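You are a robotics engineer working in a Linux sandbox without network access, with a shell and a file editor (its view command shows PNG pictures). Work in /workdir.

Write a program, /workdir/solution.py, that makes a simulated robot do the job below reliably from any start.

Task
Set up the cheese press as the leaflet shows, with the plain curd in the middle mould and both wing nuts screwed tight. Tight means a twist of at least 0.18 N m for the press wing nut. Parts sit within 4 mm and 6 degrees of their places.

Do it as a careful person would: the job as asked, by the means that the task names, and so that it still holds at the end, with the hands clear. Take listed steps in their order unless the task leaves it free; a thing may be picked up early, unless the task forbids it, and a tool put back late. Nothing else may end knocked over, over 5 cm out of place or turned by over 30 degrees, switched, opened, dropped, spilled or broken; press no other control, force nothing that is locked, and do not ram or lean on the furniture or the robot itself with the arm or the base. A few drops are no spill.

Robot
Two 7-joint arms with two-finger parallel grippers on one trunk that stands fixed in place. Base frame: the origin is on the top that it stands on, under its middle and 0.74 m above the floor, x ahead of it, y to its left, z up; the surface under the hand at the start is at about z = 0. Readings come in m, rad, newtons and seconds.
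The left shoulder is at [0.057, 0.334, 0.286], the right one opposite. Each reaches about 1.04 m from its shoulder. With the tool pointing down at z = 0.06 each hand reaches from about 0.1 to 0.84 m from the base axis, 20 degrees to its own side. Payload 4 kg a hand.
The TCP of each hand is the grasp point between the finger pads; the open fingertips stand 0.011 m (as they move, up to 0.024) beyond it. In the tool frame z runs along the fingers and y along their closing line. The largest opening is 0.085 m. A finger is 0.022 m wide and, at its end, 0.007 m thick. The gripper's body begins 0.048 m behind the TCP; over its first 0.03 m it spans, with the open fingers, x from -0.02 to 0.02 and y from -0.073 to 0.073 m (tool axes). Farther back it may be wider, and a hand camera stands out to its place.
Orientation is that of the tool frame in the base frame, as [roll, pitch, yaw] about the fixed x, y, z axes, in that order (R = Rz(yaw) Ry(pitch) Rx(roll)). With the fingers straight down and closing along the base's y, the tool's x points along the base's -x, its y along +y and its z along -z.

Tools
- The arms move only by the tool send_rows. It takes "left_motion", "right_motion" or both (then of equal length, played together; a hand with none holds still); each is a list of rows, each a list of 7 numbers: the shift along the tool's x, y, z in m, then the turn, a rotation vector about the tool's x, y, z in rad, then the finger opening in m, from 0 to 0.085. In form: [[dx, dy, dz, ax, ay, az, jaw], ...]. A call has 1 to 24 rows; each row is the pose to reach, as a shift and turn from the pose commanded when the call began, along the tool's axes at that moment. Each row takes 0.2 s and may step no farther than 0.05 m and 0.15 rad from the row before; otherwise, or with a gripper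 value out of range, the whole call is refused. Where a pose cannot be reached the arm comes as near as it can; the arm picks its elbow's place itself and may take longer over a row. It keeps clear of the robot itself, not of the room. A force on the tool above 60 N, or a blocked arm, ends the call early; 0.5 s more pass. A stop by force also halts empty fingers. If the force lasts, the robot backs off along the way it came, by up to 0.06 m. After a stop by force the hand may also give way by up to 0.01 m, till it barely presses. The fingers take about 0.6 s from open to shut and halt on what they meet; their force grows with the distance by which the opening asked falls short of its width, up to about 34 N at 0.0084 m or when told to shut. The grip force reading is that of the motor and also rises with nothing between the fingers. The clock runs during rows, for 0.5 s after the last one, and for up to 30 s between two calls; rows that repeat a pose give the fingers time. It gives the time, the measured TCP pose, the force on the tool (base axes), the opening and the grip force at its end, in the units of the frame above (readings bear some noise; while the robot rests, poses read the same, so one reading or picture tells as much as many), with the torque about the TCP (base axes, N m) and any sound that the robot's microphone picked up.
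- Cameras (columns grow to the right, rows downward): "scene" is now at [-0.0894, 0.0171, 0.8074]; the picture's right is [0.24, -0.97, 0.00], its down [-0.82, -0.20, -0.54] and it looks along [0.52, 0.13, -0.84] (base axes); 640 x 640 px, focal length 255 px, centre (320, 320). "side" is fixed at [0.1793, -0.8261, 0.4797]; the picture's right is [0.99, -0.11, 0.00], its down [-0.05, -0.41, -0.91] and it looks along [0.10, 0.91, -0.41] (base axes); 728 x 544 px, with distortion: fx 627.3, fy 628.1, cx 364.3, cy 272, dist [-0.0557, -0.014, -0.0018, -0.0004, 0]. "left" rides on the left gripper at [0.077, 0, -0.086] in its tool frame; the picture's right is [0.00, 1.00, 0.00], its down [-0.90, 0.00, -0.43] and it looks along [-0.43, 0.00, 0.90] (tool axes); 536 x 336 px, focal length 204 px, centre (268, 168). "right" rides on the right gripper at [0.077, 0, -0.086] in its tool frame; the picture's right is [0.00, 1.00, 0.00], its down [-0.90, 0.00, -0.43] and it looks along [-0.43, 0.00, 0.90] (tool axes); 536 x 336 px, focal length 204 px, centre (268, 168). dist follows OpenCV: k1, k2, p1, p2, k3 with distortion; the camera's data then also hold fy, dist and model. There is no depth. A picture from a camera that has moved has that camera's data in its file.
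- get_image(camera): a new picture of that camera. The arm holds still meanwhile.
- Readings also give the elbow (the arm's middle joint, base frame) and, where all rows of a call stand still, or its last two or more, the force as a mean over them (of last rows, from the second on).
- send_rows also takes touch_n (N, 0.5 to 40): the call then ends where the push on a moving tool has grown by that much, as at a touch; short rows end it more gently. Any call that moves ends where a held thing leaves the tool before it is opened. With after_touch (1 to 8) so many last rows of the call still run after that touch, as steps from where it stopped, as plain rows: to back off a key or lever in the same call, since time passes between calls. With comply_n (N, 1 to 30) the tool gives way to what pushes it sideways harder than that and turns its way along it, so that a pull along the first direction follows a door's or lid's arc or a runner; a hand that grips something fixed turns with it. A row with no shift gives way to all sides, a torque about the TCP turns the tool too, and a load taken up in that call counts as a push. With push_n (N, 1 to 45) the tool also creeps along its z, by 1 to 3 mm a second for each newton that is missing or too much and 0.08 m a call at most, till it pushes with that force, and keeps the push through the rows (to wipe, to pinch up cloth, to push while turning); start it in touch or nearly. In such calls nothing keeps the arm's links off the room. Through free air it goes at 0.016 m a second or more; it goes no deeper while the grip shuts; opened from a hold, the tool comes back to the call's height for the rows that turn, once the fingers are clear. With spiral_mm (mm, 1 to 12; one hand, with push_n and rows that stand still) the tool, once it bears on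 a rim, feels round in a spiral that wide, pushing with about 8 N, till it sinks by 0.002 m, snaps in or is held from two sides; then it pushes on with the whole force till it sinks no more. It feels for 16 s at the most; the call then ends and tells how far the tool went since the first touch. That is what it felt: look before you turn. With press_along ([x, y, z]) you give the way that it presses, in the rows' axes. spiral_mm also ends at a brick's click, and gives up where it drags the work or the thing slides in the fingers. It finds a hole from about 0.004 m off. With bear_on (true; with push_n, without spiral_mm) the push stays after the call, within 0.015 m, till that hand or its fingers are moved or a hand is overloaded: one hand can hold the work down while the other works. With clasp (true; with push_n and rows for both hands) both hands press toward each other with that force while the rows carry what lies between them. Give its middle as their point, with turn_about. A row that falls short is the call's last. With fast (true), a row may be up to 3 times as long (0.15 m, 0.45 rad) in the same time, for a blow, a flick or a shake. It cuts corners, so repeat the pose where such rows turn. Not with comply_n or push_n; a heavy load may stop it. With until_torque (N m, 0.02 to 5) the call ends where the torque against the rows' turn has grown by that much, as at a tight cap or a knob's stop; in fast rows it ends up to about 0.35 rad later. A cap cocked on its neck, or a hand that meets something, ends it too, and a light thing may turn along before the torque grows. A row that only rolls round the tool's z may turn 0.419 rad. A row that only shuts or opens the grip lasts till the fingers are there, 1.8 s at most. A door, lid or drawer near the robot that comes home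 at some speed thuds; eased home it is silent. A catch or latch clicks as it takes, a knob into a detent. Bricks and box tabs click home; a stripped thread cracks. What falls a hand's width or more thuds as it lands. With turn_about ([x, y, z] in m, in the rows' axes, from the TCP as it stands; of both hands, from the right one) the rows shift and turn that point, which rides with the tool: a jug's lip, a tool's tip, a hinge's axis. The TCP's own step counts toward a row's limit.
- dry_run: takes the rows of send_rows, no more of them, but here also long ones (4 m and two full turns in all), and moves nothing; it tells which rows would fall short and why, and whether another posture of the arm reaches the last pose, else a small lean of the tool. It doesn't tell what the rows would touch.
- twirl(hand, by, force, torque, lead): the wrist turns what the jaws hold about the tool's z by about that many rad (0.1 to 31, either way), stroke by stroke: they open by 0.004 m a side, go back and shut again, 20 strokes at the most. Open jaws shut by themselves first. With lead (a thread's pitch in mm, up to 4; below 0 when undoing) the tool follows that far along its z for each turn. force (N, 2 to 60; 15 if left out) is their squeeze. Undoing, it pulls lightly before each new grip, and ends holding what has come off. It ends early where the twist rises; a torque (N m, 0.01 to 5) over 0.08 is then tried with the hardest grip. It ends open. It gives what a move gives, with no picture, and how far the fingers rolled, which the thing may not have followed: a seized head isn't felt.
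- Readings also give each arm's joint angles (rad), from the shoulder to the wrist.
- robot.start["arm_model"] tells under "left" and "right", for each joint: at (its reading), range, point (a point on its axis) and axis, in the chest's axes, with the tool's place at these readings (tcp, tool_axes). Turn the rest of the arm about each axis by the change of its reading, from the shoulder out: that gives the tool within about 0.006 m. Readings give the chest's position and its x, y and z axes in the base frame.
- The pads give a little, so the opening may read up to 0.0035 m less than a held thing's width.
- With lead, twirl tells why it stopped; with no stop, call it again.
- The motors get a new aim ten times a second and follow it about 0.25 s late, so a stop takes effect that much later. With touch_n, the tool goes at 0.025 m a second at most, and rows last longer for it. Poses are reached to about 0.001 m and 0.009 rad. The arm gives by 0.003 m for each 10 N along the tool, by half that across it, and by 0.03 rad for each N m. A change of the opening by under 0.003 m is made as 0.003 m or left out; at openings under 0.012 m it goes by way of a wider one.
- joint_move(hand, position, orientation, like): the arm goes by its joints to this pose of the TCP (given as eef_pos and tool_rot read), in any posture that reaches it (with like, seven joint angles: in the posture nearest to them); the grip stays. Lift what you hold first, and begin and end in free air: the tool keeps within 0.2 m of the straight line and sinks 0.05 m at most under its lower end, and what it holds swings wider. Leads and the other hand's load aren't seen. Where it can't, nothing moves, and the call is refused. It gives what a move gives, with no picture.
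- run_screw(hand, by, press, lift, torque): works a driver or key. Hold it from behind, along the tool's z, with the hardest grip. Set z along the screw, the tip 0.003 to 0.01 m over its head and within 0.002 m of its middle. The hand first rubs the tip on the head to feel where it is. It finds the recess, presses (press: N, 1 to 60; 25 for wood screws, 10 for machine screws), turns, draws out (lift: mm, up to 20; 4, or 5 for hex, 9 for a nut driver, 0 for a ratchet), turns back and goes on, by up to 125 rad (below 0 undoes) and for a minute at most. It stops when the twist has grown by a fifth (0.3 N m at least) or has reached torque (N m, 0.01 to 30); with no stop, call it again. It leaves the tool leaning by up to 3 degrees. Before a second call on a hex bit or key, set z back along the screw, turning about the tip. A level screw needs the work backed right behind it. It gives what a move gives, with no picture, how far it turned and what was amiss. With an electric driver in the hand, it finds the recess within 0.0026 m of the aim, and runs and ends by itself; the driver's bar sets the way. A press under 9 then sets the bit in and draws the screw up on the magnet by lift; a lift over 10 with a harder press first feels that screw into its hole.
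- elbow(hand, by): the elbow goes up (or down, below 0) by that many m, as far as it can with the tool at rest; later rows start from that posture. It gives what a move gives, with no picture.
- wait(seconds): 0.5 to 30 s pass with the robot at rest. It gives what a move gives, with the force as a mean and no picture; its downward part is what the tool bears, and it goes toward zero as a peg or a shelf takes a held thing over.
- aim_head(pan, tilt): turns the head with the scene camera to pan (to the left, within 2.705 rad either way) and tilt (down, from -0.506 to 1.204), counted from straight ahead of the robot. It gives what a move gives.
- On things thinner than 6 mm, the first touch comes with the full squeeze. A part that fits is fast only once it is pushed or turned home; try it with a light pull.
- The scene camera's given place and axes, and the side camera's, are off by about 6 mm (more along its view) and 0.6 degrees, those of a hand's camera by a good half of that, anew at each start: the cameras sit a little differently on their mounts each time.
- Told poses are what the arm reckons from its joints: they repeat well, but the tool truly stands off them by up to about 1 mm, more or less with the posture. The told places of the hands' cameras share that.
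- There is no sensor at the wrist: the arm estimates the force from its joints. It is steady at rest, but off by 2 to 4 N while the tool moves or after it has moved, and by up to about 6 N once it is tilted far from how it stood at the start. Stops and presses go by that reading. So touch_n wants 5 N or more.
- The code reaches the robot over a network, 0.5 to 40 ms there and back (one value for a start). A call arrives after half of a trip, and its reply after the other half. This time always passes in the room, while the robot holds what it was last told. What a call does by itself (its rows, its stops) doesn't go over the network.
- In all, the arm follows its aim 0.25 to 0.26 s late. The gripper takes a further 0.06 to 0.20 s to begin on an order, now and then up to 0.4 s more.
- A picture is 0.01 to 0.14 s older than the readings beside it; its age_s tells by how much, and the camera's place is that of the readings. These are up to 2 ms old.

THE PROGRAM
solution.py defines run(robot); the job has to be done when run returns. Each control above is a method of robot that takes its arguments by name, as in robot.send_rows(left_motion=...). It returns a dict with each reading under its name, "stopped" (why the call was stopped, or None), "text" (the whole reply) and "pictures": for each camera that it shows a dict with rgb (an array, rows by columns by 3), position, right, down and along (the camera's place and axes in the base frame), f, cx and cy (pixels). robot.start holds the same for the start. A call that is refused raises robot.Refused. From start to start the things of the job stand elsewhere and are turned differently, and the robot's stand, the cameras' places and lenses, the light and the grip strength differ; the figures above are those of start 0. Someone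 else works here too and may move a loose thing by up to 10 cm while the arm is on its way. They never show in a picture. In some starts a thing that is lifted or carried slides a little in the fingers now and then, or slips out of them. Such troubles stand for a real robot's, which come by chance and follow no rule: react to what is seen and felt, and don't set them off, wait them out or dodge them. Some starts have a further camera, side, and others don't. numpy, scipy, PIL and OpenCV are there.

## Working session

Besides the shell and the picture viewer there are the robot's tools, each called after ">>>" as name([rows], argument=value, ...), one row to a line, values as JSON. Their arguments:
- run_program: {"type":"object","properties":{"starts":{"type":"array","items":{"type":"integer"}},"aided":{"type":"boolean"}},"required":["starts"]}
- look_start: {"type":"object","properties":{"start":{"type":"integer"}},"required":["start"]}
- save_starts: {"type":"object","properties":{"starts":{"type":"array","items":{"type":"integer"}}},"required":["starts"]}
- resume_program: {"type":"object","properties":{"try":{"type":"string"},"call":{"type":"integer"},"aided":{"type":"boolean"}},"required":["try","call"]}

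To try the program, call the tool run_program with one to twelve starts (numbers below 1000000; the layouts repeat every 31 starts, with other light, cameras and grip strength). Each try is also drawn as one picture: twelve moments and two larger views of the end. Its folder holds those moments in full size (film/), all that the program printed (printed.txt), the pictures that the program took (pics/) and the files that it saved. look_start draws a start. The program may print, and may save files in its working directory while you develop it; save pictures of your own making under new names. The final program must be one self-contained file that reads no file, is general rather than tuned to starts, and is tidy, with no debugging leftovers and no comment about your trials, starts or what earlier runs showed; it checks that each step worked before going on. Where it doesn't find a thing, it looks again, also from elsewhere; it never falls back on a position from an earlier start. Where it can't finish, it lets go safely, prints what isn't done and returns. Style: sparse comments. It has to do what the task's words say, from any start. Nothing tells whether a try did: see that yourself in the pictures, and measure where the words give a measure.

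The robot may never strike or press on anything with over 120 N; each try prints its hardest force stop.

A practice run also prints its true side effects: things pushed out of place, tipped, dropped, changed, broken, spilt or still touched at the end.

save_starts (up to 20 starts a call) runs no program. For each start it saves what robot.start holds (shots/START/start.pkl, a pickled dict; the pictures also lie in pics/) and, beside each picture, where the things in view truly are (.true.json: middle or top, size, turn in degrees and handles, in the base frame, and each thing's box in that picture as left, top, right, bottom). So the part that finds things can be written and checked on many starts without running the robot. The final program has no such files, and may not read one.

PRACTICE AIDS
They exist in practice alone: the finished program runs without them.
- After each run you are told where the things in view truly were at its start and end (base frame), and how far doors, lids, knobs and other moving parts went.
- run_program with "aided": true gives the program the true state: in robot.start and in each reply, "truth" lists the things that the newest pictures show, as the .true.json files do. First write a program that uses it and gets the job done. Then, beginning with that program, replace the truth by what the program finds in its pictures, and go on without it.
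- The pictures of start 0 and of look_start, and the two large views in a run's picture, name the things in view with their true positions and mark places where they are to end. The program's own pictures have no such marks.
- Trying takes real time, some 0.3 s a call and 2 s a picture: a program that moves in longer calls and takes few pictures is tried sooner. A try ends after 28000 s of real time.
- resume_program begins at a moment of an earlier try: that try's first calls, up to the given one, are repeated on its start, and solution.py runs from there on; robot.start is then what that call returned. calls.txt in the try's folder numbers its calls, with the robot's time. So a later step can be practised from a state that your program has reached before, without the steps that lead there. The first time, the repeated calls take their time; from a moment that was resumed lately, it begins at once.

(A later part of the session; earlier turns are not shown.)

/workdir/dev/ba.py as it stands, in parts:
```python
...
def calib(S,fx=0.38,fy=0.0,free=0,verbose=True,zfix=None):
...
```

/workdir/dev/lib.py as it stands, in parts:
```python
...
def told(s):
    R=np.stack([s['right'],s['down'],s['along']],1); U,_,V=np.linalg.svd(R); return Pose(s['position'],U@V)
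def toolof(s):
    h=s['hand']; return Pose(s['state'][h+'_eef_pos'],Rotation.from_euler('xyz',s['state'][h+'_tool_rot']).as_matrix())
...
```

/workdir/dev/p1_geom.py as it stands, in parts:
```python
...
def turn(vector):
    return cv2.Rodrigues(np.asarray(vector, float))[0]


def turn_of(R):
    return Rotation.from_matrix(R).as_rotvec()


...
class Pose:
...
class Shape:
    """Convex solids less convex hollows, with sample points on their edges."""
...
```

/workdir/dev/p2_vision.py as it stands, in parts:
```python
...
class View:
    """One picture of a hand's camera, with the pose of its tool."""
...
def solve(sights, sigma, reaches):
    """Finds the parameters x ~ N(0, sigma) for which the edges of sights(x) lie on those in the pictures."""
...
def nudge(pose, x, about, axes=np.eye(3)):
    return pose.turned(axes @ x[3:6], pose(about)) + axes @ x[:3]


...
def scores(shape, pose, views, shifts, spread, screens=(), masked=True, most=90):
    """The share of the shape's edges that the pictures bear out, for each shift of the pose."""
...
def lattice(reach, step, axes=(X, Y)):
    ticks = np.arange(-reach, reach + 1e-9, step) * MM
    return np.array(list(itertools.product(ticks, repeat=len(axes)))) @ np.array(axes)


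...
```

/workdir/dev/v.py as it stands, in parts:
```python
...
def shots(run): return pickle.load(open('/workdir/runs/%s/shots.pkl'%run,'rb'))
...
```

```bash
cd /workdir; cat dev/p2_vision.py dev/lib.py dev/lib0.py dev/ik.py dev/v.py dev/fing.py
```

```text
# ---------------------------------------------------------------- pictures

OPPONENT = np.array([[0.33, 0.34, 0.33], [1.3, -1.3, 0], [0, -1.3, 1.3]], np.float32)
BINS = 8


class View:
    """One picture of a hand's camera, with the pose of its tool."""

    def __init__(self, picture, tool, jaw, mount, white=(0, 0, 0)):
        self.rgb, self.tool, self.jaw = np.ascontiguousarray(picture['rgb'], np.uint8), tool, jaw
        self.f, self.centre = picture['f'], np.array([picture['cx'], picture['cy']])
        self.white, self.responses = np.array(white, np.float32), {}
        self.image = cv2.GaussianBlur(self.rgb.astype(np.float32) @ OPPONENT.T, (0, 0), 0.6)
        self.set_mount(mount)

    def set_mount(self, mount):
        self.pose = self.tool * mount
        self.free = np.zeros(self.rgb.shape[:2], np.uint8)
        self.free[3:-3, 3:-3] = 1
        for points in gripper_outline(self.jaw):
            hull = cv2.convexHull(self.pixels(mount.inv(points)).round().astype(np.int32))
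            cv2.fillConvexPoly(self.free, hull, 0)

    def pixels(self, local):
        return (local[..., :2] / np.maximum(local[..., 2:], 5 * MM) * self.f + self.centre).clip(-4000, 4000)

    def project(self, points):
        return self.pixels(self.pose.inv(points))

    def cells(self, uv):
        height, width = self.free.shape
        return np.rint(uv[..., 1]).astype(int).clip(0, height - 1), np.rint(uv[..., 0]).astype(int).clip(0, width - 1)

    def sees(self, points):
        return self.free[self.cells(self.project(points))] > 0

    def tint(self):
        """Log ratios red/green and blue/green and the log brightness, relative to the board's."""
        logs = np.log(cv2.GaussianBlur(self.rgb.astype(np.float32), (0, 0), 0.7) + 2)
        return np.stack([logs[..., 0] - logs[..., 1], logs[..., 2] - logs[..., 1], logs.mean(2)], 2) - self.white

    def response(self, spread):
        """How strong an edge each pixel has for each direction of the normal."""
        if spread not in self.responses:
            gx, gy = (cv2.Sobel(self.image, cv2.CV_32F, *d, scale=0.125) for d in ((1, 0), (0, 1)))
            a, b = (cv2.GaussianBlur(m.sum(2), (0, 0), 0.6) for m in (gx * gx - gy * gy, 2 * gx * gy))
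            size = np.hypot(a, b) + 1e-6
            strength, maps = size / (size + 12), []
            for angle in np.arange(BINS) * 2 * np.pi / BINS:
                m = strength * ((a * np.float32(np.cos(angle)) + b * np.float32(np.sin(angle))) / size).clip(0) ** 2
                if spread:
                    m = cv2.GaussianBlur(cv2.dilate(m, np.ones((2 * spread + 1,) * 2)), (0, 0), 0.7 * spread)
                maps.append((255 * m).astype(np.uint8))
            self.responses[spread] = np.stack(maps)
        return self.responses[spread]

    def edges(self, shape, pose, screens=(), masked=True):
        """Points (shape frame), pixels, normals and weights of the edges in sight; pose is in the camera's frame."""
        points, tangents, weights = shape.edges(pose.inv.p)
        local = pose(points)
        uv = self.pixels(local)
        seen = (self.free[self.cells(uv)] > 0) if masked else np.all((uv > 3) & (uv < 2 * self.centre - 4), 1)
        for other, where in screens:
            seen &= ~other.hides((where.inv * self.pose)(local), where.inv(self.pose.p))
        along = self.pixels(pose(points + tangents * shape.gap)) - uv
        length = np.linalg.norm(along, axis=1) + 1e-9
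        normals = np.stack([-along[:, 1], along[:, 0]], 1) / length[:, None]
        return points[seen], uv[seen], normals[seen], (weights * length.clip(0, 3) / 3)[seen]

    def nearest_edge(self, uv, normals, reach):
        """Offset along each normal to the most telling edge within reach, and how far it can be trusted."""
        steps = np.arange(-reach - 1, reach + 1.01, 0.25)
        grid = (uv[:, None] + steps[:, None] * normals[:, None]).astype(np.float32)
        profile = cv2.remap(self.image, grid[..., 0], grid[..., 1], cv2.INTER_CUBIC, borderMode=cv2.BORDER_REPLICATE)
        slope, steps = np.linalg.norm(profile[:, 4:] - profile[:, :-4], axis=2), steps[3:-3]
        a, b, c = slope[:, :-2], slope[:, 1:-1], slope[:, 2:]
        merit = ((b >= a) & (b > c)) * b ** 0.7 * np.exp(-(steps / reach) ** 2)
        best = np.arange(len(uv)), merit.argmax(1)
        a, b, c = a[best], b[best], c[best]
        offset = steps[best[1]] + 0.125 * (a - c) / np.minimum(a - 2 * b + c, -1e-6)
        found = merit[best] > 0
        return np.where(found, offset, 0), found * b * b / (b * b + 40)


def solve(sights, sigma, reaches):
    """Finds the parameters x ~ N(0, sigma) for which the edges of sights(x) lie on those in the pictures."""
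    sigma = np.array(sigma, float)
    x = np.zeros(len(sigma))
    for reach in reaches:
        nudged = [sights(x + 1e-5 * e) for e in np.eye(len(x))]
        rows = [np.zeros((0, len(x) + 2))]
        for k, (view, shape, pose, screens, masked) in enumerate(sights(x)):
            points, uv, normals, weights = view.edges(shape, pose, screens, masked)
            if len(points):
                offset, trust = view.nearest_edge(uv, normals, reach)
                slopes = [np.sum((view.pixels(s[k][2](points)) - uv) * normals, 1) / 1e-5 for s in nudged]
                rows.append(np.column_stack(slopes + [offset, weights * trust]))
        rows = np.vstack(rows)
        J, offset, step = rows[:, :-2], rows[:, -2], np.zeros(len(x))
        for scale in (0.6, 0.4, 0.3):
            w = 3 * rows[:, -1] / (1 + ((offset - J @ step) / (scale * reach)) ** 2)
            step = np.linalg.solve(J.T @ (J * w[:, None]) + np.diag(sigma ** -2), J.T @ (w * offset) - x / sigma ** 2)
        x += step
    return x


def nudge(pose, x, about, axes=np.eye(3)):
    return pose.turned(axes @ x[3:6], pose(about)) + axes @ x[:3]


def fit(shape, pose, views, shift, twist, reaches=(3, 2, 1.5, 1.25), screens=(), axes=np.eye(3), about=None):
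    """Refines a pose; shift (mm) and twist (degrees) say how far it may be off along and about the axes."""
    about = shape.middle if about is None else about

    def sights(x):
        moved = nudge(pose, x, about, axes)
        return [(v, shape, v.pose.inv * moved, screens, True) for v in views]
    sigma = np.r_[np.broadcast_to(shift, 3) * MM, np.broadcast_to(twist, 3) * DEG]
    return nudge(pose, solve(sights, sigma, reaches), about, axes)


def scores(shape, pose, views, shifts, spread, screens=(), masked=True, most=90):
    """The share of the shape's edges that the pictures bear out, for each shift of the pose."""
    total, weight = np.zeros(len(shifts)), 0.0
    for view in views:
        local = view.pose.inv * pose
        points, _, normals, weights = view.edges(shape, local, screens, masked)
        every = len(points) // most + 1
        bins = np.rint(np.arctan2(normals[::every, 1], normals[::every, 0]) * BINS / np.pi).astype(int) % BINS
        cells = view.cells(view.pixels(local(points[::every]) + (shifts @ view.pose.R)[:, None]))
        total += view.response(spread)[(bins,) + cells] @ weights[::every] * every / 255
        weight += weights[::every].sum() * every
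    return total / (weight + 3)


def support(shape, pose, views, screens=()):
    return scores(shape, pose, views, np.zeros((1, 3)), 0, screens, most=400)[0]


def lattice(reach, step, axes=(X, Y)):
    ticks = np.arange(-reach, reach + 1e-9, step) * MM
    return np.array(list(itertools.product(ticks, repeat=len(axes)))) @ np.array(axes)


def search(shape, poses, views, shifts, spread=1, screens=(), masked=True):
    """Each pose at its best shift, with its score, the best first."""
    found = []
    for pose in poses:
        s = scores(shape, pose, views, shifts, spread, screens, masked)
        found.append((s.max(), pose + shifts[s.argmax()]))
    return sorted(found, key=lambda f: -f[0])
import sys,glob,os,pickle,time; sys.path.insert(0,'/workdir')
for f in sorted(glob.glob('/workdir/dev/p[0-9]*.py'),key=lambda f:float('0.'+os.path.basename(f)[1:].split('_')[0])):
    exec(compile(open(f).read(),f,'exec'),globals())
from dev.v import up,grid,save,shots
np.set_printoptions(precision=2,suppress=True,linewidth=200)
def told(s):
    R=np.stack([s['right'],s['down'],s['along']],1); U,_,V=np.linalg.svd(R); return Pose(s['position'],U@V)
def toolof(s):
    h=s['hand']; return Pose(s['state'][h+'_eef_pos'],Rotation.from_euler('xyz',s['state'][h+'_tool_rot']).as_matrix())
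def overlay(v,items,centre=None,r=50,k=3,label='',mask=False):
    im=v.rgb[...,::-1].copy()
    if mask: im[v.free==0]=im[v.free==0]//2+np.array([60,0,60],np.uint8)
    if centre is None: o=np.zeros(2)
    else:
        c=np.clip(np.round(v.project(np.array(centre))).astype(int),-100,600); o=c-r
        im=np.pad(im,((400,400),(400,400),(0,0)))[o[1]+400:o[1]+400+2*r,o[0]+400:o[0]+400+2*r]
    im=up(im,k)
    for sh,p in items:
        _,uv,_,_=v.edges(sh,v.pose.inv*p,(),not mask)
        for u in (uv-o+0.5)*k-0.5: cv2.circle(im,tuple(np.round(u).astype(int)),1 if k>2 else 0,(0,0,255) if k>2 else (0,255,255),-1)
    im=np.ascontiguousarray(im[::-1,::-1])
    cv2.putText(im,label,(4,14),0,0.5,(0,255,255),1)
    return im
import numpy as np, pickle, time
from scipy.spatial.transform import Rotation as Rot
D=np.radians
def down(yaw=0.0, pitch=0.0, roll=0.0):
    R = np.diag([-1.0, 1.0, -1.0])
    return Rot.from_euler('z', yaw).as_matrix() @ Rot.from_euler('y', -pitch).as_matrix() @ Rot.from_euler('x', roll).as_matrix() @ R

class Bot:
    def __init__(s, robot):
        s.r = robot; s.last = robot.start
        s.jaw = {h: min(0.085, s.last[h+'_grip_width']) for h in ('left','right')}
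        s.yaw={'left':0.,'right':0.}
        s.shots=[]
    def pos(s,h): return np.array(s.last[h+'_eef_pos'],float)
    def rot(s,h): return Rot.from_euler('xyz', s.last[h+'_tool_rot']).as_matrix()
    def rows(s,h,rows,**kw):
        s.last = s.r.send_rows(**{h+'_motion':[[float(x) for x in r] for r in rows]},**kw)
        s.jaw[h]=rows[-1][6]
        if s.last['stopped']: print('STOP',s.last['stopped'])
        return s.last
    def move(s,h,p=None,R=None,jaw=None,step=0.045,astep=0.14,**kw):
        for it in range(6):
            p0,R0=s.pos(h),s.rot(h)
            p=p0 if p is None else np.array(p,float); R=R0 if R is None else R
            j=s.jaw[h] if jaw is None else jaw
            d=R0.T@(p-p0); w=Rot.from_matrix(R0.T@R).as_rotvec()
            n=max(1,int(np.ceil(max(np.linalg.norm(d)/step,np.linalg.norm(w)/astep))))
            s.rows(h,[[*(d*k/n),*(w*k/n),j] for k in range(1,min(n,24)+1)],**kw)
            if n<=24 or s.last['stopped']: break
        return s.last
    def go(s,h,p,yaw,pitch=0,roll=0,**kw):
        while abs(yaw-s.yaw[h])>2.5:
            s.yaw[h]+=np.sign(yaw-s.yaw[h])*2.0
            s.move(h,None,down(s.yaw[h]))
        s.yaw[h]=yaw
        s.move(h,p,down(yaw,pitch,roll),**kw)
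        e=np.linalg.norm(s.pos(h)-p); ea=Rot.from_matrix(s.rot(h).T@down(yaw,pitch,roll)).magnitude()
        if e>0.003 or ea>0.02: print('short',h,p,np.degrees(yaw),e,ea,s.last[h+'_joint angles'])
    def pic(s,c,name=''):
        s.last=s.r.wait(seconds=0.5)
        r=s.r.get_image(camera=c)
        d=dict(r['pictures'][c]); d['name']=name; d['hand']=c
        d['state']={k:v for k,v in s.last.items() if k not in('pictures','text')}
        s.shots.append(d)
        return r
    def dump(s): pickle.dump(s.shots,open('shots.pkl','wb'))
SIDE = {'left': 1, 'right': -1}
UPPER, FORE, WRIST = 0.4208, 0.3143, 0.3095
def Rz(a): return Rot.from_euler('z', a).as_matrix()
def Ry(a): return Rot.from_euler('y', a).as_matrix()
def posture(hand, p, R, swivel=0.35):
    s = SIDE[hand]
    shoulder = np.array([0.06, 0.33 * s, 0.2858])
    v = p - WRIST * R[:, 2] - shoulder
    d = np.linalg.norm(v); u = v / d
    d = np.clip(d, 0.2, 0.734)
    a = (UPPER**2 - FORE**2 + d*d) / (2*d)
    up = np.array([0, 0, 1.]) - u[2]*u; up /= np.linalg.norm(up)
    up = Rot.from_rotvec(-s*swivel*u).apply(up)
    e = a*u + np.sqrt(UPPER**2 - a*a)*up
    n = np.cross(up, u)
    A = np.stack([np.cross(n, e/UPPER), n, e/UPPER], 1)
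    q1, q2, q3 = Rot.from_matrix(A).as_euler('ZYZ')
    q4 = np.arccos((d*d - UPPER**2 - FORE**2)/(2*UPPER*FORE))
    q5, q6, q7 = Rot.from_matrix((A @ Ry(q4)).T @ R @ np.diag([-1., -1, 1])).as_euler('ZYZ')
    return np.array([-s*q1, q2, s*q3, q4, s*q5, q6, s*q7]), shoulder + e
import pickle,cv2,numpy as np,json
def P(path):
    r=pickle.load(open(path,'rb')); return list(r['pictures'].values())[0]
def L(path): return P(path)['rgb'][...,::-1]
def up(im,k=2): return cv2.resize(np.ascontiguousarray(im),None,fx=k,fy=k,interpolation=cv2.INTER_CUBIC)
def grid(ims,n):
    h=max(i.shape[0] for i in ims); w=max(i.shape[1] for i in ims)
    ims=[np.pad(i,((0,h-i.shape[0]),(0,w-i.shape[1]),(0,0))) for i in ims]
    while len(ims)%n: ims.append(np.zeros_like(ims[0]))
    return np.vstack([np.hstack(ims[i:i+n]) for i in range(0,len(ims),n)])
def save(im,n='a'): cv2.imwrite('/workdir/pics/%s.png'%n,im)
def shots(run): return pickle.load(open('/workdir/runs/%s/shots.pkl'%run,'rb'))
def proj(s,p):
    d=np.asarray(p,float)-s['position']
    z=d@s['along']
    return np.stack([s['cx']+s['f']*(d@s['right'])/z, s['cy']+s['f']*(d@s['down'])/z],-1)
def crop(s,p,r=50,k=4,flip=True):
    u,v=np.round(proj(s,p)).astype(int)
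    im=np.pad(s['rgb'][...,::-1],((300,300),(300,300),(0,0)))
    u=np.clip(u,-200,700);v=np.clip(v,-200,500)
    c=im[v-r+300:v+r+300,u-r+300:u+r+300]
    c=up(c[::-1,::-1] if flip else c,k)
    cv2.putText(c,s.get('name',''),(4,14),0,0.5,(0,255,255),1)
    return c
from dev.lib import *
A=shots('005_start43')+shots('005_start24')
C=[toolof(s).inv*told(s) for s in A]
p=np.mean([c.p for c in C],0); r=np.mean([turn_of(c.R) for c in C],0); print(p*1e3,np.std([c.p for c in C],0)*1e3); 
np.set_printoptions(precision=5); print(turn(r))
CAM=Pose(p,turn(r))
M=pickle.load(open('runs/005_start43/mount.pkl','rb'))
ims=[]
for s in shots('005_start43'):
    if s['name'][:3]=='jaw' and s['hand']=='left':
        m=M[s['hand']]; mount=CAM*Pose(m[:3],turn(m[3:6])); jaw=s['state'][s['hand']+'_grip_width']
        v=View(s,told(s)*CAM.inv,jaw,mount)
        y,z=jaw/2/MM,tip(jaw)/MM
        sh=Shape([box(-11,11,g*y,g*(y+7),z-37.5,z) for g in(1,-1)],gap=1.5)
        ims.append(overlay(v,[(sh,v.tool)],k=3,mask=True)[:500,250:1360])
save(grid(ims,1))
```

View /workdir/pics/a.png

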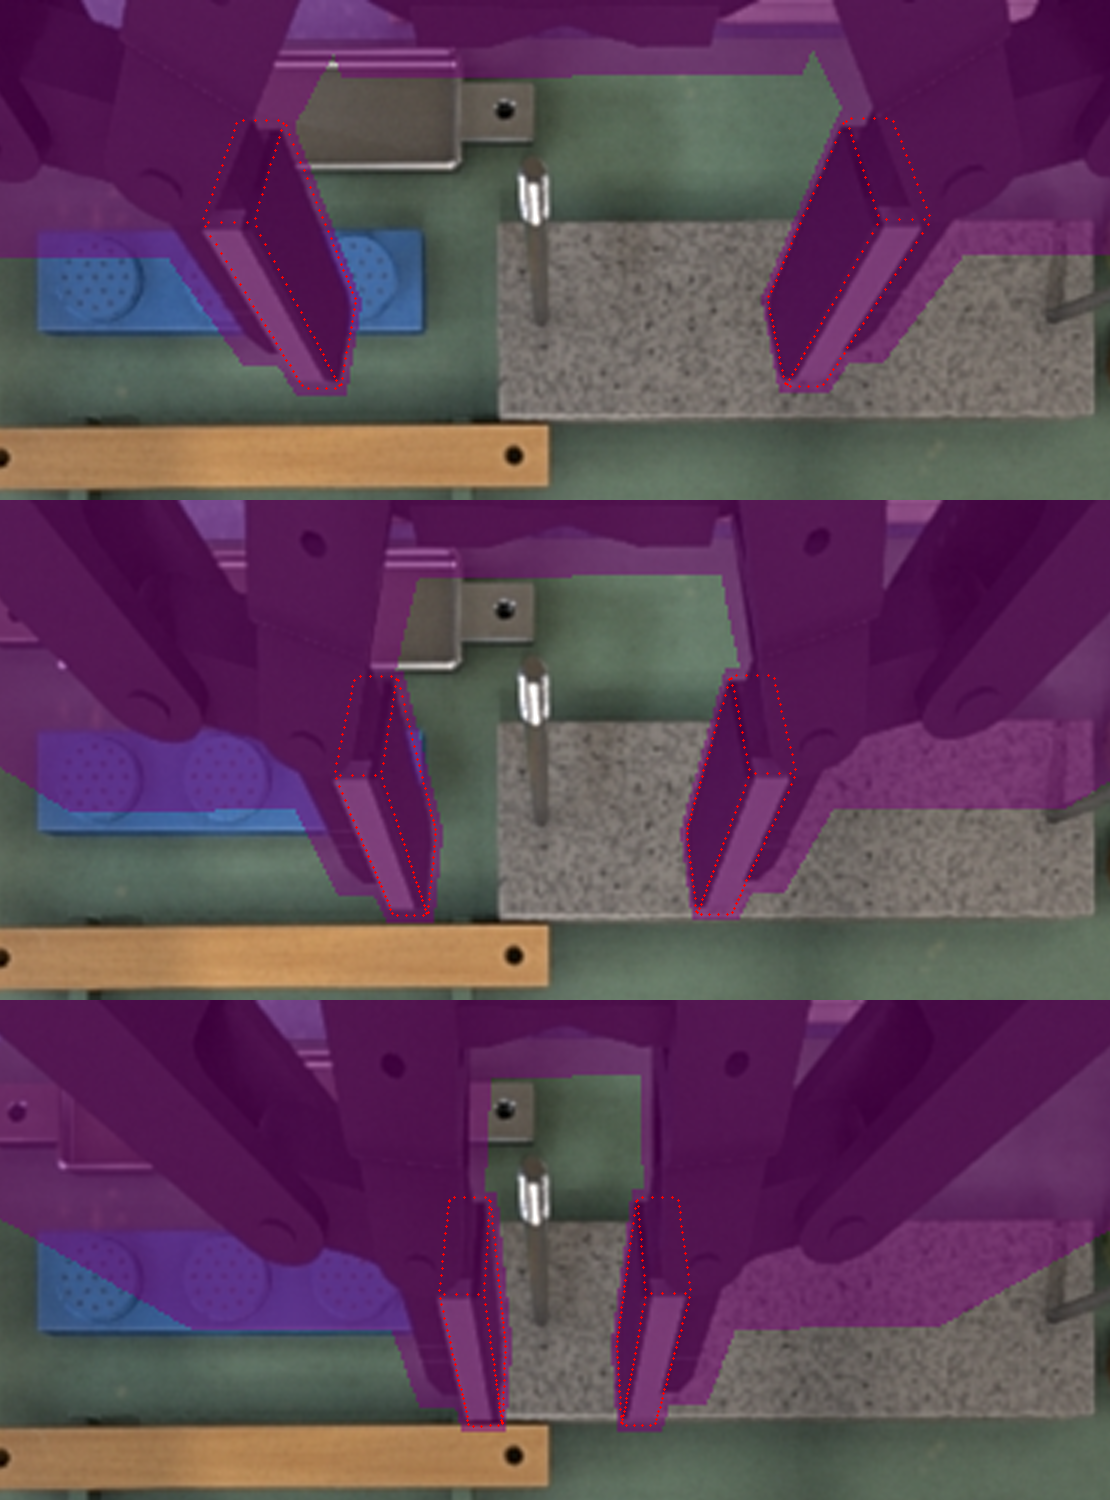

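View /workdir/start0/pics/000_scene.png

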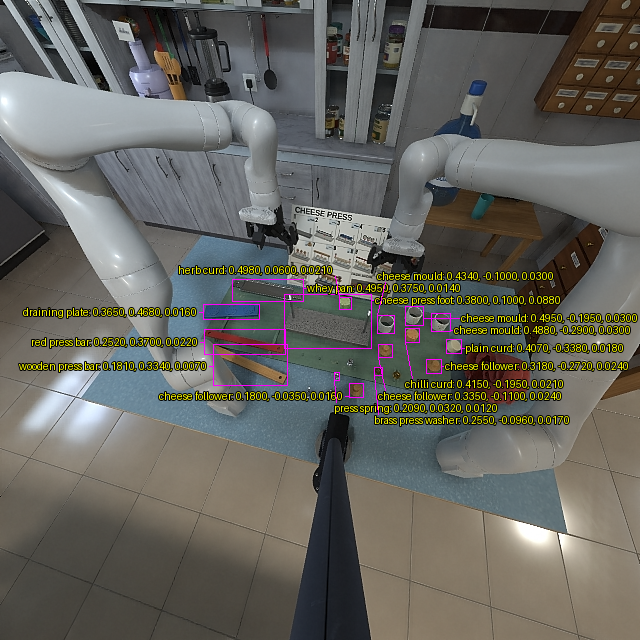

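```bash
cd /workdir; cat solution.py | head -60; cat dev/ba.py | head -70; python -c "
import json;d=json.load(open('shots/0/pics/000_scene.true.json'));print(json.dumps(d)[:2500])"; ls shots/0 shots/0/pics
```

```text
import numpy as np, pickle, time
from scipy.spatial.transform import Rotation as Rot
D=np.radians
def down(yaw=0.0, pitch=0.0, roll=0.0):
    R = np.diag([-1.0, 1.0, -1.0])
    return Rot.from_euler('z', yaw).as_matrix() @ Rot.from_euler('y', -pitch).as_matrix() @ Rot.from_euler('x', roll).as_matrix() @ R

class Bot:
    def __init__(s, robot):
        s.r = robot; s.last = robot.start
        s.jaw = {h: min(0.085, s.last[h+'_grip_width']) for h in ('left','right')}
        s.yaw={'left':0.,'right':0.}
        s.shots=[]
    def pos(s,h): return np.array(s.last[h+'_eef_pos'],float)
    def rot(s,h): return Rot.from_euler('xyz', s.last[h+'_tool_rot']).as_matrix()
    def rows(s,h,rows,**kw):
        s.last = s.r.send_rows(**{h+'_motion':[[float(x) for x in r] for r in rows]},**kw)
        s.jaw[h]=rows[-1][6]
        if s.last['stopped']: print('STOP',s.last['stopped'])
        return s.last
    def move(s,h,p=None,R=None,jaw=None,step=0.045,astep=0.14,**kw):
        for it in range(6):
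            p0,R0=s.pos(h),s.rot(h)
            p=p0 if p is None else np.array(p,float); R=R0 if R is None else R
            j=s.jaw[h] if jaw is None else jaw
            d=R0.T@(p-p0); w=Rot.from_matrix(R0.T@R).as_rotvec()
            n=max(1,int(np.ceil(max(np.linalg.norm(d)/step,np.linalg.norm(w)/astep))))
            s.rows(h,[[*(d*k/n),*(w*k/n),j] for k in range(1,min(n,24)+1)],**kw)
            if n<=24 or s.last['stopped']: break
        return s.last
    def go(s,h,p,yaw,pitch=0,roll=0,**kw):
        while abs(yaw-s.yaw[h])>2.5:
            s.yaw[h]+=np.sign(yaw-s.yaw[h])*2.0
            s.move(h,None,down(s.yaw[h]))
        s.yaw[h]=yaw
        s.move(h,p,down(yaw,pitch,roll),**kw)
        e=np.linalg.norm(s.pos(h)-p); ea=Rot.from_matrix(s.rot(h).T@down(yaw,pitch,roll)).magnitude()
        if e>0.003 or ea>0.02: print('short',h,p,np.degrees(yaw),e,ea,s.last[h+'_joint angles'])
    def pic(s,c,name=''):
        s.last=s.r.wait(seconds=0.5)
        r=s.r.get_image(camera=c)
        d=dict(r['pictures'][c]); d['name']=name; d['hand']=c
        d['state']={k:v for k,v in s.last.items() if k not in('pictures','text')}
        s.shots.append(d)
        return r
    def dump(s): pickle.dump(s.shots,open('shots.pkl','wb'))
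SIDE = {'left': 1, 'right': -1}
UPPER, FORE, WRIST = 0.4208, 0.3143, 0.3095
def Rz(a): return Rot.from_euler('z', a).as_matrix()
def Ry(a): return Rot.from_euler('y', a).as_matrix()
def posture(hand, p, R, swivel=0.35):
    s = SIDE[hand]
    shoulder = np.array([0.06, 0.33 * s, 0.2858])
    v = p - WRIST * R[:, 2] - shoulder
    d = np.linalg.norm(v); u = v / d
    d = np.clip(d, 0.2, 0.734)
    a = (UPPER**2 - FORE**2 + d*d) / (2*d)
    up = np.array([0, 0, 1.]) - u[2]*u; up /= np.linalg.norm(up)
    up = Rot.from_rotvec(-s*swivel*u).apply(up)
    e = a*u + np.sqrt(UPPER**2 - a*a)*up
import numpy as np,cv2,pickle,sys
from scipy.spatial.transform import Rotation as Rot
from scipy.optimize import least_squares
from dev.v import *
def camRT(s,m):
    R=np.stack([s['right'],s['down'],s['along']],1)
    U,_,V=np.linalg.svd(R); R=U@V
    return R@Rot.from_rotvec(m[3:6]).as_matrix(), s['position']+R@m[:3]
def pr(s,m,P):
    R,t=camRT(s,m); d=(P-t)@R
    f=s['f']*(1+m[6]); q=d[...,:2]/d[...,2:]
    q=q*(1+m[7]*(q**2).sum(-1,keepdims=True))
    return q*f+[s['cx']+m[8],s['cy']+m[9]]
def ortho(s,m,x0,y0,nx,ny,res,z):
    X,Y=np.meshgrid(x0+np.arange(nx)*res,y0+np.arange(ny)*res,indexing='ij')
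    uv=pr(s,m,np.stack([X,Y,np.full_like(X,z)],-1)).astype(np.float32)
    g=cv2.cvtColor(s['rgb'],cv2.COLOR_RGB2GRAY).astype(np.float32)
    im=cv2.remap(g,uv[...,0],uv[...,1],cv2.INTER_CUBIC)
    ok=(uv[...,0]>2)&(uv[...,0]<533)&(uv[...,1]>2)&(uv[...,1]<195)
    return im,ok
def match(S,m,z,fx,fy,sr):
    res=0.0005; x0,y0=fx-0.06,fy-0.16
    O=[]
    for s in S:
        im,ok=ortho(s,m,x0,y0,240,640,res,z)
        O.append((cv2.GaussianBlur(im,(0,0),1.5)-cv2.GaussianBlur(im,(0,0),8),ok))
    obs=[]
    h=24
    for i in range(len(S)):
      for j in range(i+1,len(S)):
        for a in (55,120,185):
          for b in range(100,541,55):
            if not(O[i][1][a-h:a+h,b-h:b+h].all() and O[j][1][a-h:a+h,b-h:b+h].all()): continue
            r=cv2.matchTemplate(O[j][0][a-h-sr:a+h+sr,b-h-sr:b+h+sr],O[i][0][a-h:a+h,b-h:b+h],cv2.TM_CCOEFF_NORMED)
            _,mx,_,(u,v)=cv2.minMaxLoc(r)
            if mx<0.6 or not(0<u<2*sr and 0<v<2*sr): continue
            du=0.5*(r[v,u-1]-r[v,u+1])/(r[v,u-1]-2*mx+r[v,u+1]); dv=0.5*(r[v-1,u]-r[v+1,u])/(r[v-1,u]-2*mx+r[v+1,u])
            P=np.array([x0+(a-.5)*res,y0+(b-.5)*res,z]); Q=P+np.array([v+dv-sr,u+du-sr,0])*res
            obs.append((i,j,*pr(S[i],m,P),*pr(S[j],m,Q)))
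    return np.array(obs)
def back(s,m,uv,z):
    R,t=camRT(s,m); q=(uv-[s['cx']+m[8],s['cy']+m[9]])/(s['f']*(1+m[6]))
    q0=q.copy()
    for _ in range(4): q=q0/(1+m[7]*(q**2).sum(-1,keepdims=True))
    d=np.concatenate([q,np.ones_like(q[...,:1])],-1)@R.T
    return t+d*((z-t[2])/d[...,2:])
def calib(S,fx=0.38,fy=0.0,free=0,verbose=True,zfix=None):
    m=np.zeros(10); z=0.028
    for sr in (28,8,5):
        obs=match(S,m,z,fx,fy,sr)
        def res(x):
            mm=x[:10]; A=np.zeros((len(obs),3)); B=A.copy()
            for k,s in enumerate(S):
                a=obs[:,0]==k; A[a]=back(s,mm,obs[a,2:4],x[10])
                a=obs[:,1]==k; B[a]=back(s,mm,obs[a,4:6],x[10])
            return np.r_[(A-B)[:,:2].ravel()*1000, mm[6:]*(1e-3 if free else 1e5), (x[10]-zfix)*1e6 if zfix else 0]
        r=least_squares(res,np.r_[m,z],loss='soft_l1',f_scale=0.2,x_scale=np.r_[[1e-3]*8,1,1,1e-3]); m,z=r.x[:10],r.x[10]
    e=r.fun[:-5].reshape(-1,2)
    if verbose:
        print(len(obs),'t mm',np.round(m[:3]*1e3,2),'r deg',np.round(np.degrees(m[3:6]),3),'intr',np.round(m[6:],4),'z',round(z*1e3,2),'med err',np.round(np.median(np.abs(e)),3))
        print('  ',[tuple(np.round(np.median(np.r_[e[obs[:,0]==k],-e[obs[:,1]==k]],0),2).tolist()) for k in range(len(S))])
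    return m,z
if __name__=='__main__':
    A=shots(sys.argv[1]); out={}
    for h in ('right','left'):
        S=[s for s in A if s['hand']==h and s['name'].startswith('cal')]
        out[h]=calib(S)[0]; calib(S,free=1)
    pickle.dump(out,open('runs/%s/mount.pkl'%sys.argv[1],'wb'))
{"time_s": 0.0, "things": [{"name": "cheese press foot", "centre": [0.38, 0.1, 0.088], "size": [0.3, 0.1, 0.16], "yaw": -90.0, "tilt": 0, "foot_top_z": [0.008, 0.169], "box": [284, 294, 371, 348]}, {"name": "whey pan", "centre": [0.495, 0.375, 0.014], "size": [0.286, 0.062, 0.011], "yaw": -90.0, "tilt": 0, "foot_top_z": [0.008, 0.019], "box": [232, 279, 303, 301]}, {"name": "draining plate", "centre": [0.365, 0.468, 0.016], "size": [0.2, 0.053, 0.016], "yaw": 106.0, "tilt": 0, "foot_top_z": [0.008, 0.024], "box": [203, 304, 259, 319]}, {"name": "cheese mould", "centre": [0.434, -0.1, 0.03], "size": [0.052, 0.052, 0.043], "yaw": 43.0, "tilt": 0, "foot_top_z": [0.008, 0.051], "box": [377, 315, 394, 333]}, {"name": "chilli curd", "centre": [0.415, -0.195, 0.021], "size": [0.042, 0.042, 0.026], "yaw": -90.0, "tilt": 0, "foot_top_z": [0.008, 0.034], "box": [405, 328, 419, 342]}, {"name": "cheese follower", "centre": [0.335, -0.11, 0.024], "size": [0.044, 0.044, 0.032], "yaw": -90.0, "tilt": 0, "foot_top_z": [0.008, 0.04], "box": [378, 344, 392, 357]}, {"name": "cheese mould", "centre": [0.495, -0.195, 0.03], "size": [0.052, 0.052, 0.043], "yaw": -90.0, "tilt": 0, "foot_top_z": [0.008, 0.051], "box": [405, 306, 423, 325]}, {"name": "plain curd", "centre": [0.407, -0.338, 0.018], "size": [0.042, 0.042, 0.026], "yaw": -106.0, "tilt": 19, "foot_top_z": [-0.002, 0.039], "box": [446, 339, 461, 353]}, {"name": "cheese follower", "centre": [0.18, -0.035, 0.016], "size": [0.044, 0.044, 0.032], "yaw": -32.0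, "tilt": 0, "foot_top_z": [0.0, 0.032], "box": [349, 383, 363, 397]}, {"name": "cheese mould", "centre": [0.488, -0.29, 0.03], "size": [0.052, 0.052, 0.043], "yaw": -17.0, "tilt": 0, "foot_top_z": [0.008, 0.051], "box": [431, 313, 450, 331]}, {"name": "herb curd", "centre": [0.498, 0.06, 0.021], "size": [0.042, 0.042, 0.026], "yaw": -129.0, "tilt": 0, "foot_top_z": [0.008, 0.034], "box": [339, 297, 351, 309]}, {"name": "cheese follower", "centre": [0.318, -0.272, 0.024], "size": [0.044, 0.044, 0.032], "yaw": 141.0, "tilt": 0, "foot_top_z": [0.008, 0.04], "box": [426, 359, 441, 373]}, {"name": "wooden press bar", "centre": [0.181, 0.334, 0.007], "size": [0.29, 0.03, 0.014], "yaw": 80.0, "tilt": 0, "foot_top_z": [0.0, 0.014], "box": [213, 344, 287, 385]}, {"name": "red press bar", "centre": [0.252, 0.37, 0.022], "size": [0.29, 0.024, 0.008], "yaw": -90.0, "tilt": 0, "foot_top_z": [0.018, 0.026], "box": [204, 329, 285, 354]}, {"name": "press spring", "centre": [0.209, 0.
shots/0:
pics
start.pkl

shots/0/pics:
000_left.json
000_left.png
000_left.true.json
000_right.json
000_right.png
000_right.true.json
000_scene.json
000_scene.png
000_scene.true.json
000_side.json
000_side.png
000_side.true.json
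```

```bash
cd /workdir; cat > dev/cal.py <<'EOF'
from dev.lib import *
CAM=Pose((0.0767,0,-0.086),[[0,-0.90269,-0.43029],[1,0,0],[0,-0.43029,0.90269]])
CAM.R=Rotation.from_matrix(CAM.R).as_matrix()
def pad(jaw,s):
    y,z=jaw/2/MM,tip(jaw)/MM
    return Shape([box(-11,11,s*y,s*(y+7),z-37.5,z)],gap=1.0)
for st in (24,28,31,36,43,69,112,147):
    A=shots('005_start%d'%st); M=pickle.load(open('runs/005_start%d/mount.pkl'%st,'rb'))
    for h in ('left','right'):
        S=[s for s in A if s['hand']==h and s['name'][:3]=='jaw']
        V=[View(s,Pose(),s['state'][h+'_grip_width'],CAM) for s in S]
        m=M[h]; ref=CAM*Pose(m[:3],turn(m[3:6]))
        c=toolof(S[0]).inv*told(S[0])
        shifts=lattice(8,1,(X,Y,Z))
        sc=sum(scores(pad(v.jaw,g),Pose(),[v],shifts,1,masked=False) for v in V for g in(1,-1))
        mount=CAM+(-shifts[sc.argmax()])
        pads=[[pad(v.jaw,g) for g in(1,-1)] for v in V]
        def sights(x):
            mm=nudge(mount.inv,x,np.zeros(3))
            return [(v,p,mm+mm.R@(g*Y*x[6]),(),False) for v,pp in zip(V,pads) for g,p in zip((1,-1),pp)]
        x=solve(sights,[2e-3]*3+[0.6*DEG]*3+[3e-4],(3,2,1.5,1.25))
        est=nudge(mount.inv,x,np.zeros(3)).inv
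        d=est*ref.inv
        print(st,h,'told',(c.p-CAM.p)*1e3,'| ref rot',np.degrees(m[3:6]),'err@tcp',d.p*1e3,'rot',np.degrees(turn_of(d.R)),'jaw',round(x[6]*1e3,2))
EOF
time python dev/cal.py 2>&1 || (cd /workdir; python -m dev.cal)
```

```text
24 left told [0.39 0.01 0.57] | ref rot [-0.17  0.52  0.53] err@tcp [ 0.99  0.44 -0.44] rot [ 0.12  0.05 -0.04] jaw 0.42
24 right told [ 0.51 -0.12 -0.19] | ref rot [0.09 0.57 0.26] err@tcp [ 1.05  0.42 -0.07] rot [0.2  0.18 0.11] jaw 0.3
28 left told [-0.76 -0.27 -0.45] | ref rot [-0.23  0.06  0.22] err@tcp [ 0.88 -0.04  0.02] rot [0.01 0.39 0.05] jaw 0.4
28 right told [-0.18  0.37 -0.29] | ref rot [-0.16  0.07  1.8 ] err@tcp [ 1.42  2.69 -3.77] rot [ 0.45  1.03 -1.56] jaw 0.26
31 left told [ 0.12 -1.02  0.18] | ref rot [-0.33  0.74 -1.26] err@tcp [  3.01   0.39 -10.65] rot [-0.05  0.59  1.47] jaw 0.24
31 right told [-0.05 -0.25 -0.27] | ref rot [-0.    0.19  0.12] err@tcp [ 1.06  0.4  -0.74] rot [ 0.11  0.4  -0.02] jaw 0.26
36 left told [ 0.1  -1.01  0.13] | ref rot [-0.19 -0.12  0.02] err@tcp [ 1.11  0.4  -0.32] rot [ 0.11  0.21 -0.03] jaw 0.45
36 right told [-0.28 -0.16 -0.26] | ref rot [-0.12 -0.05  0.11] err@tcp [ 0.49  0.04 -0.28] rot [-0.01  0.53 -0.13] jaw 0.25
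43 left told [-0.63  0.57 -0.21] | ref rot [-0.24  0.03  0.19] err@tcp [ 0.58 -0.54 -1.3 ] rot [-0.16  0.67 -0.05] jaw 0.34
43 right told [ 0.15  0.3  -0.1 ] | ref rot [ 0.11 -0.11  0.08] err@tcp [ 0.44 -0.44 -0.46] rot [-0.07  0.57 -0.16] jaw 0.29
69 left told [ 0.03 -0.99  0.14] | ref rot [-0.34  0.08  0.02] err@tcp [ 0.65 -0.18  0.08] rot [-0.03  0.54 -0.  ] jaw 0.14
69 right told [-0.34  0.03 -0.29] | ref rot [-0.52  0.18 -0.37] err@tcp [-0.21 -0.51 -0.24] rot [-0.1   0.68  0.1 ] jaw 0.12
112 left told [ 0.58 -0.07  0.58] | ref rot [ 0.12 -0.33 -0.34] err@tcp [ 0.46 -0.09 -0.8 ] rot [-0.04  0.36  0.05] jaw 0.39
112 right told [ 0.63  0.01 -0.13] | ref rot [ 0.16  0.98 -1.8 ] err@tcp [  4.88  -2.74 -10.36] rot [-0.02 -0.03  1.86] jaw 0.45
147 left told [ 0.51 -0.53  0.21] | ref rot [0.21 0.41 0.18] err@tcp [ 0.71  0.13 -0.02] rot [ 0.08 -0.04 -0.09] jaw 0.24
147 right told [ 0.02 -0.04 -0.09] | ref rot [-0.13  0.27 -0.26] err@tcp [ 0.19 -0.16  0.08] rot [-0.03  0.39 -0.  ] jaw 0.1
real	0m3.643s
user	0m3.290s
sys	0m0.400s
```

```bash
cd /workdir; cat > /tmp/t.py <<'EOF'
from dev.lib import *
CAM=Pose((0.0767,0,-0.086),[[0,-0.90269,-0.43029],[1,0,0],[0,-0.43029,0.90269]])
CAM.R=Rotation.from_matrix(CAM.R).as_matrix()
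for st in (43,):
    A=shots('005_start%d'%st)
    for s in A:
        c=toolof(s).inv*told(s)
        print(s['hand'],s['name'],(c.p-CAM.p)*1e3,np.degrees(turn_of(c.R@CAM.R.T)),s.get('age_s'),s['state']['time_s'])
print(A[0].keys()); print({k:A[0][k] for k in ('position','right','down','along')}); print(A[0]['state']['left_eef_pos'],A[0]['state']['left_tool_rot'])
EOF
PYTHONPATH=/workdir python /tmp/t.py; sed -n 60,100p solution.py
```

```text
    e = a*u + np.sqrt(UPPER**2 - a*a)*up
    n = np.cross(up, u)
    A = np.stack([np.cross(n, e/UPPER), n, e/UPPER], 1)
    q1, q2, q3 = Rot.from_matrix(A).as_euler('ZYZ')
    q4 = np.arccos((d*d - UPPER**2 - FORE**2)/(2*UPPER*FORE))
    q5, q6, q7 = Rot.from_matrix((A @ Ry(q4)).T @ R @ np.diag([-1., -1, 1])).as_euler('ZYZ')
    return np.array([-s*q1, q2, s*q3, q4, s*q5, q6, s*q7]), shoulder + e

def run(robot):
    b=Bot(robot)
    log=open('log.txt','w')
    def P(*a): print(*a,file=log,flush=True)
    def jm(h,p,yaw,pitch=0,sw=0.35):
        p=np.array(p,float); R=down(yaw,pitch); q,e=posture(h,p,R,sw)
        t0=b.last['time_s']; q0=b.last[h+'_joint angles']
        try:
            b.last=robot.joint_move(hand=h,position=p.tolist(),orientation=Rot.from_matrix(R).as_euler('xyz').tolist(),like=q.tolist())
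            b.yaw[h]=yaw
            P(h,'from',q0,'want',np.round(q,2),'got',b.last[h+'_joint angles'],'dt %.1f'%(b.last['time_s']-t0),b.last['stopped'],b.pos(h))
        except robot.Refused as ex: P(h,'refused',q0,np.round(q,2),ex)
    for h in ('left','right'):
        s=SIDE[h]
        jm(h,[0.40,0.33*s,0.35],s*D(45))
        jm(h,[0.40,0.33*s,0.35],s*D(45))
    jm('right',[0.38,-0.05,0.30],D(-90),D(-25))
    jm('right',[0.38,-0.05,0.30],D(-250),D(-25))
    jm('right',[0.15,-0.15,0.30],D(-20),D(-25))
    jm('right',[0.40,-0.12,0.33],D(0),0)
    jm('left',[0.36,0.02,0.40],D(270),D(55))
    jm('left',[0.34,0.14,0.40],D(270),D(55))
    b.pic('left','hand0')
    b.move('right',R=down(D(-90))); b.pic('left','hand1')
    jm('left',[0.40,0.33,0.35],D(45))
    jm('right',[0.40,-0.33,0.35],D(-45))
    b.go('left',[0.35,0.66,0.3],D(90))
    for j in (0.085,0.06,0.04,0.02,0.0):
        b.go('left',[0.35,0.66,0.034],D(90),jaw=j)
        b.last=robot.wait(seconds=0.5); f0=b.last['left_force']
        b.move('left',[0.35,0.66,0.0],step=0.002,touch_n=6)
        P(j,b.last['stopped'],b.pos('left'),f0,b.last['left_force'],b.last['left_grip_width'],b.last['time_s'])
        for k in range(3):Traceback (most recent call last):
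  File "/tmp/t.py", line 1, in <module>
    from dev.lib import *
  File "/workdir/dev/lib.py", line 3, in <module>
    exec(compile(open(f).read(),f,'exec'),globals())
    ~~~~^^^^^^^^^^^^^^^^^^^^^^^^^^^^^^^^^^^^^^^^^^^^
  File "/workdir/dev/p1_geom.py", line 4, in <module>
    import cv2
ModuleNotFoundError: No module named 'cv2'
```

```bash
cd /workdir; echo $PYTHONPATH; cat > /usr/local/bin/py 2>/dev/null <<'EOF' || echo nowrite
#!/bin/bash
cd /workdir; PYTHONPATH=$PYTHONPATH:/workdir exec python "$@"
EOF
ls -l /usr/local/bin/py; cat > /workdir/py <<'EOF'
#!/bin/bash
cd /workdir; PYTHONPATH=$PYTHONPATH:/workdir exec python "$@"
EOF
chmod +x /workdir/py; rm -f /usr/local/bin/py; ./py /tmp/t.py
```

```text
nowrite
right sur0 [-0.19  0.11 -0.07] [ 0.05 -0.06 -0.08] 0.035 4.7
right sur1 [-0.07  0.38 -0.21] [ 0.01 -0.02 -0.08] 0.041 7.5
right sur2 [ 0.01  0.29 -0.27] [ 0.03 -0.06 -0.07] 0.04 10.1
right sur3 [-0.04  0.2  -0.41] [-0.02 -0.04 -0.08] 0.023 12.7
right jaw85 [ 0.15  0.3  -0.1 ] [-0.02 -0.05 -0.07] 0.028 15.4
right jaw55 [ 0.19  0.3  -0.19] [-0.02 -0.05 -0.06] 0.027 17.5
right jaw25 [ 0.15  0.4  -0.1 ] [-0.02 -0.05 -0.06] 0.025 19.5
right cal0 [ 0.13  0.22 -0.12] [-0.01 -0.   -0.11] 0.025 22.9
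right cal1 [ 0.29  0.15 -0.52] [-0.06  0.04 -0.07] 0.025 26.8
right cal2 [ 0.45 -0.04  0.07] [-0.09 -0.05 -0.05] 0.031 29.4
right cal3 [ 0.26 -0.04  0.32] [-0.01  0.03 -0.06] 0.053 31.9
right cal4 [ 0.67  0.46 -0.22] [ 0.05 -0.03 -0.07] 0.042 34.0
right cal5 [ 0.36  0.07 -0.13] [-0.03 -0.01 -0.01] 0.04 36.4
right cal6 [ 0.54 -0.01 -0.4 ] [-0.02  0.03 -0.05] 0.026 38.9
right cal7 [ 0.13 -0.38 -0.25] [ 0.05  0.06 -0.05] 0.04 42.9
left sur0 [-0.86  0.26 -0.25] [ 0.   -0.03 -0.06] 0.053 52.4
left sur1 [-1.06  0.36 -0.3 ] [ 0.02 -0.01 -0.05] 0.052 55.1
left sur2 [-0.65  0.29 -0.07] [ 0.06 -0.08 -0.12] 0.035 58.4
left sur3 [-0.66  0.07 -0.29] [-0.02 -0.09  0.  ] 0.051 61.7
left jaw85 [-0.63  0.57 -0.21] [ 0.02 -0.03 -0.06] 0.024 65.0
left jaw55 [-0.63  0.57 -0.21] [ 0.02 -0.04 -0.06] 0.04 67.8
left jaw25 [-0.63  0.57 -0.21] [ 0.02 -0.04 -0.06] 0.039 70.2
left cal0 [-0.8   0.57  0.  ] [ 0.05 -0.03 -0.03] 0.039 73.9
left cal1 [-0.57 -0.7   0.15] [ 0.08  0.05 -0.07] 0.039 77.8
left cal2 [-0.2  -0.78 -0.11] [ 0.03  0.05 -0.05] 0.028 80.5
left cal3 [-0.32 -0.97 -0.18] [ 0.03  0.03 -0.05] 0.051 83.1
left cal4 [-0.51 -0.79 -0.15] [ 0.06 -0.01 -0.03] 0.049 85.2
left cal5 [-0.28 -1.25 -0.16] [ 0.05  0.02 -0.09] 0.048 87.5
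left cal6 [-0.21 -1.07  0.56] [ 0.05 -0.05 -0.06] 0.05 90.1
left cal7 [ 1.1  -0.45  0.3 ] [ 0.04  0.03 -0.08] 0.04 94.1
dict_keys(['position', 'right', 'down', 'along', 'f', 'cx', 'cy', 'age_s', 'rgb', 'name', 'hand', 'state'])
{'position': array([ 0.46, -0.36,  0.34]), 'right': array([-0.,  1., -0.]), 'down': array([0.98, 0.  , 0.18]), 'along': array([ 0.18, -0.  , -0.98])}
[0.4, 0.42, 0.3003] [-3.138, 0.003, -2.841]bash: /usr/local/bin/py: No such file or directory
ls: cannot access '/usr/local/bin/py': No such file or directory
```

```bash
cd /workdir; cat > /tmp/t.py <<'EOF'
from dev.lib import *
from dev import ba
CAM=Pose((0.0767,0,-0.086),[[0,-0.90269,-0.43029],[1,0,0],[0,-0.43029,0.90269]])
CAM.R=Rotation.from_matrix(CAM.R).as_matrix()
import json
for st in (43,36):
    A=shots('005_start%d'%st); T=pickle.load(open('runs/005_start%d/truth.pkl'%st,'rb'))
    f=[t for t in T if 'foot' in t['name']][0]['centre']
    for h in ('left','right'):
        S=[s for s in A if s['hand']==h and s['name'].startswith('cal')]
        ba.calib(S,f[0],f[1])
        S2=[]
        for s in S:
            c=toolof(s)*CAM; s=dict(s); s['position']=c.p; s['right'],s['down'],s['along']=c.R.T; S2.append(s)
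        ba.calib(S2,f[0],f[1])
EOF
./py /tmp/t.py
```

```text
470 t mm [ 1.98 -4.26 -1.41] r deg [-0.16  0.03  0.19] intr [ 0. -0. -0. -0.] z 32.47 med err 0.118
   [(-0.06, 0.07), (-0.07, 0.16), (0.08, -0.11), (-0.09, -0.54), (-0.08, 0.01), (0.23, -0.16), (0.04, 0.19), (-0.04, -0.11)]
470 t mm [ 1.34 -3.99 -2.35] r deg [-0.1   0.13  0.22] intr [-0. -0. -0. -0.] z 32.34 med err 0.151
   [(-0.2, -0.0), (0.2, 0.15), (0.34, 0.08), (0.27, 0.14), (-0.08, -0.18), (-0.1, -0.02), (-0.09, 0.03), (0.05, -0.16)]
470 t mm [ 1.99 -1.4  -1.57] r deg [ 0.19 -0.11  0.07] intr [-0. -0. -0. -0.] z 32.42 med err 0.125
   [(-0.16, -0.05), (0.15, -0.12), (0.18, -0.09), (0.07, -0.28), (-0.01, 0.14), (-0.07, -0.05), (-0.05, 0.08), (-0.05, 0.15)]
470 t mm [ 1.58 -1.97 -1.93] r deg [ 0.08 -0.04  0.11] intr [ 0. -0. -0. -0.] z 32.71 med err 0.107
   [(0.12, -0.02), (-0.16, 0.05), (-0.05, 0.05), (0.03, -0.33), (0.01, 0.03), (0.03, 0.19), (0.04, -0.06), (-0.01, -0.14)]
475 t mm [ 3.65 -0.21  2.83] r deg [-0.17 -0.12  0.02] intr [-0. -0. -0. -0.] z 32.1 med err 0.135
   [(0.05, -0.03), (-0.13, -0.08), (0.17, 0.1), (0.06, 0.31), (-0.04, -0.04), (-0.1, -0.23), (0.01, 0.3), (0.05, 0.04)]
480 t mm [ 4.01 -1.46  2.69] r deg [-0.37 -0.21  0.08] intr [-0. -0. -0. -0.] z 31.67 med err 0.123
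   [(-0.11, -0.04), (-0.14, 0.06), (0.23, 0.04), (0.64, 0.28), (-0.08, -0.19), (0.02, 0.01), (0.01, 0.09), (0.06, -0.11)]
480 t mm [-4.27  1.52 -7.27] r deg [-0.11 -0.05  0.11] intr [-0. -0. -0. -0.] z 32.05 med err 0.112
   [(-0.0, -0.05), (0.18, -0.08), (-0.12, -0.0), (-0.15, -0.21), (0.07, 0.05), (-0.01, -0.05), (0.01, 0.34), (-0.05, 0.01)]
480 t mm [-3.13  2.38 -6.61] r deg [ 0.06 -0.21 -0.06] intr [ 0. -0. -0.  0.] z 32.29 med err 0.114
   [(-0.03, -0.15), (0.06, 0.11), (0.23, 0.07), (-0.13, 0.16), (-0.03, -0.08), (-0.0, 0.07), (-0.05, -0.13), (-0.12, 0.06)]
```

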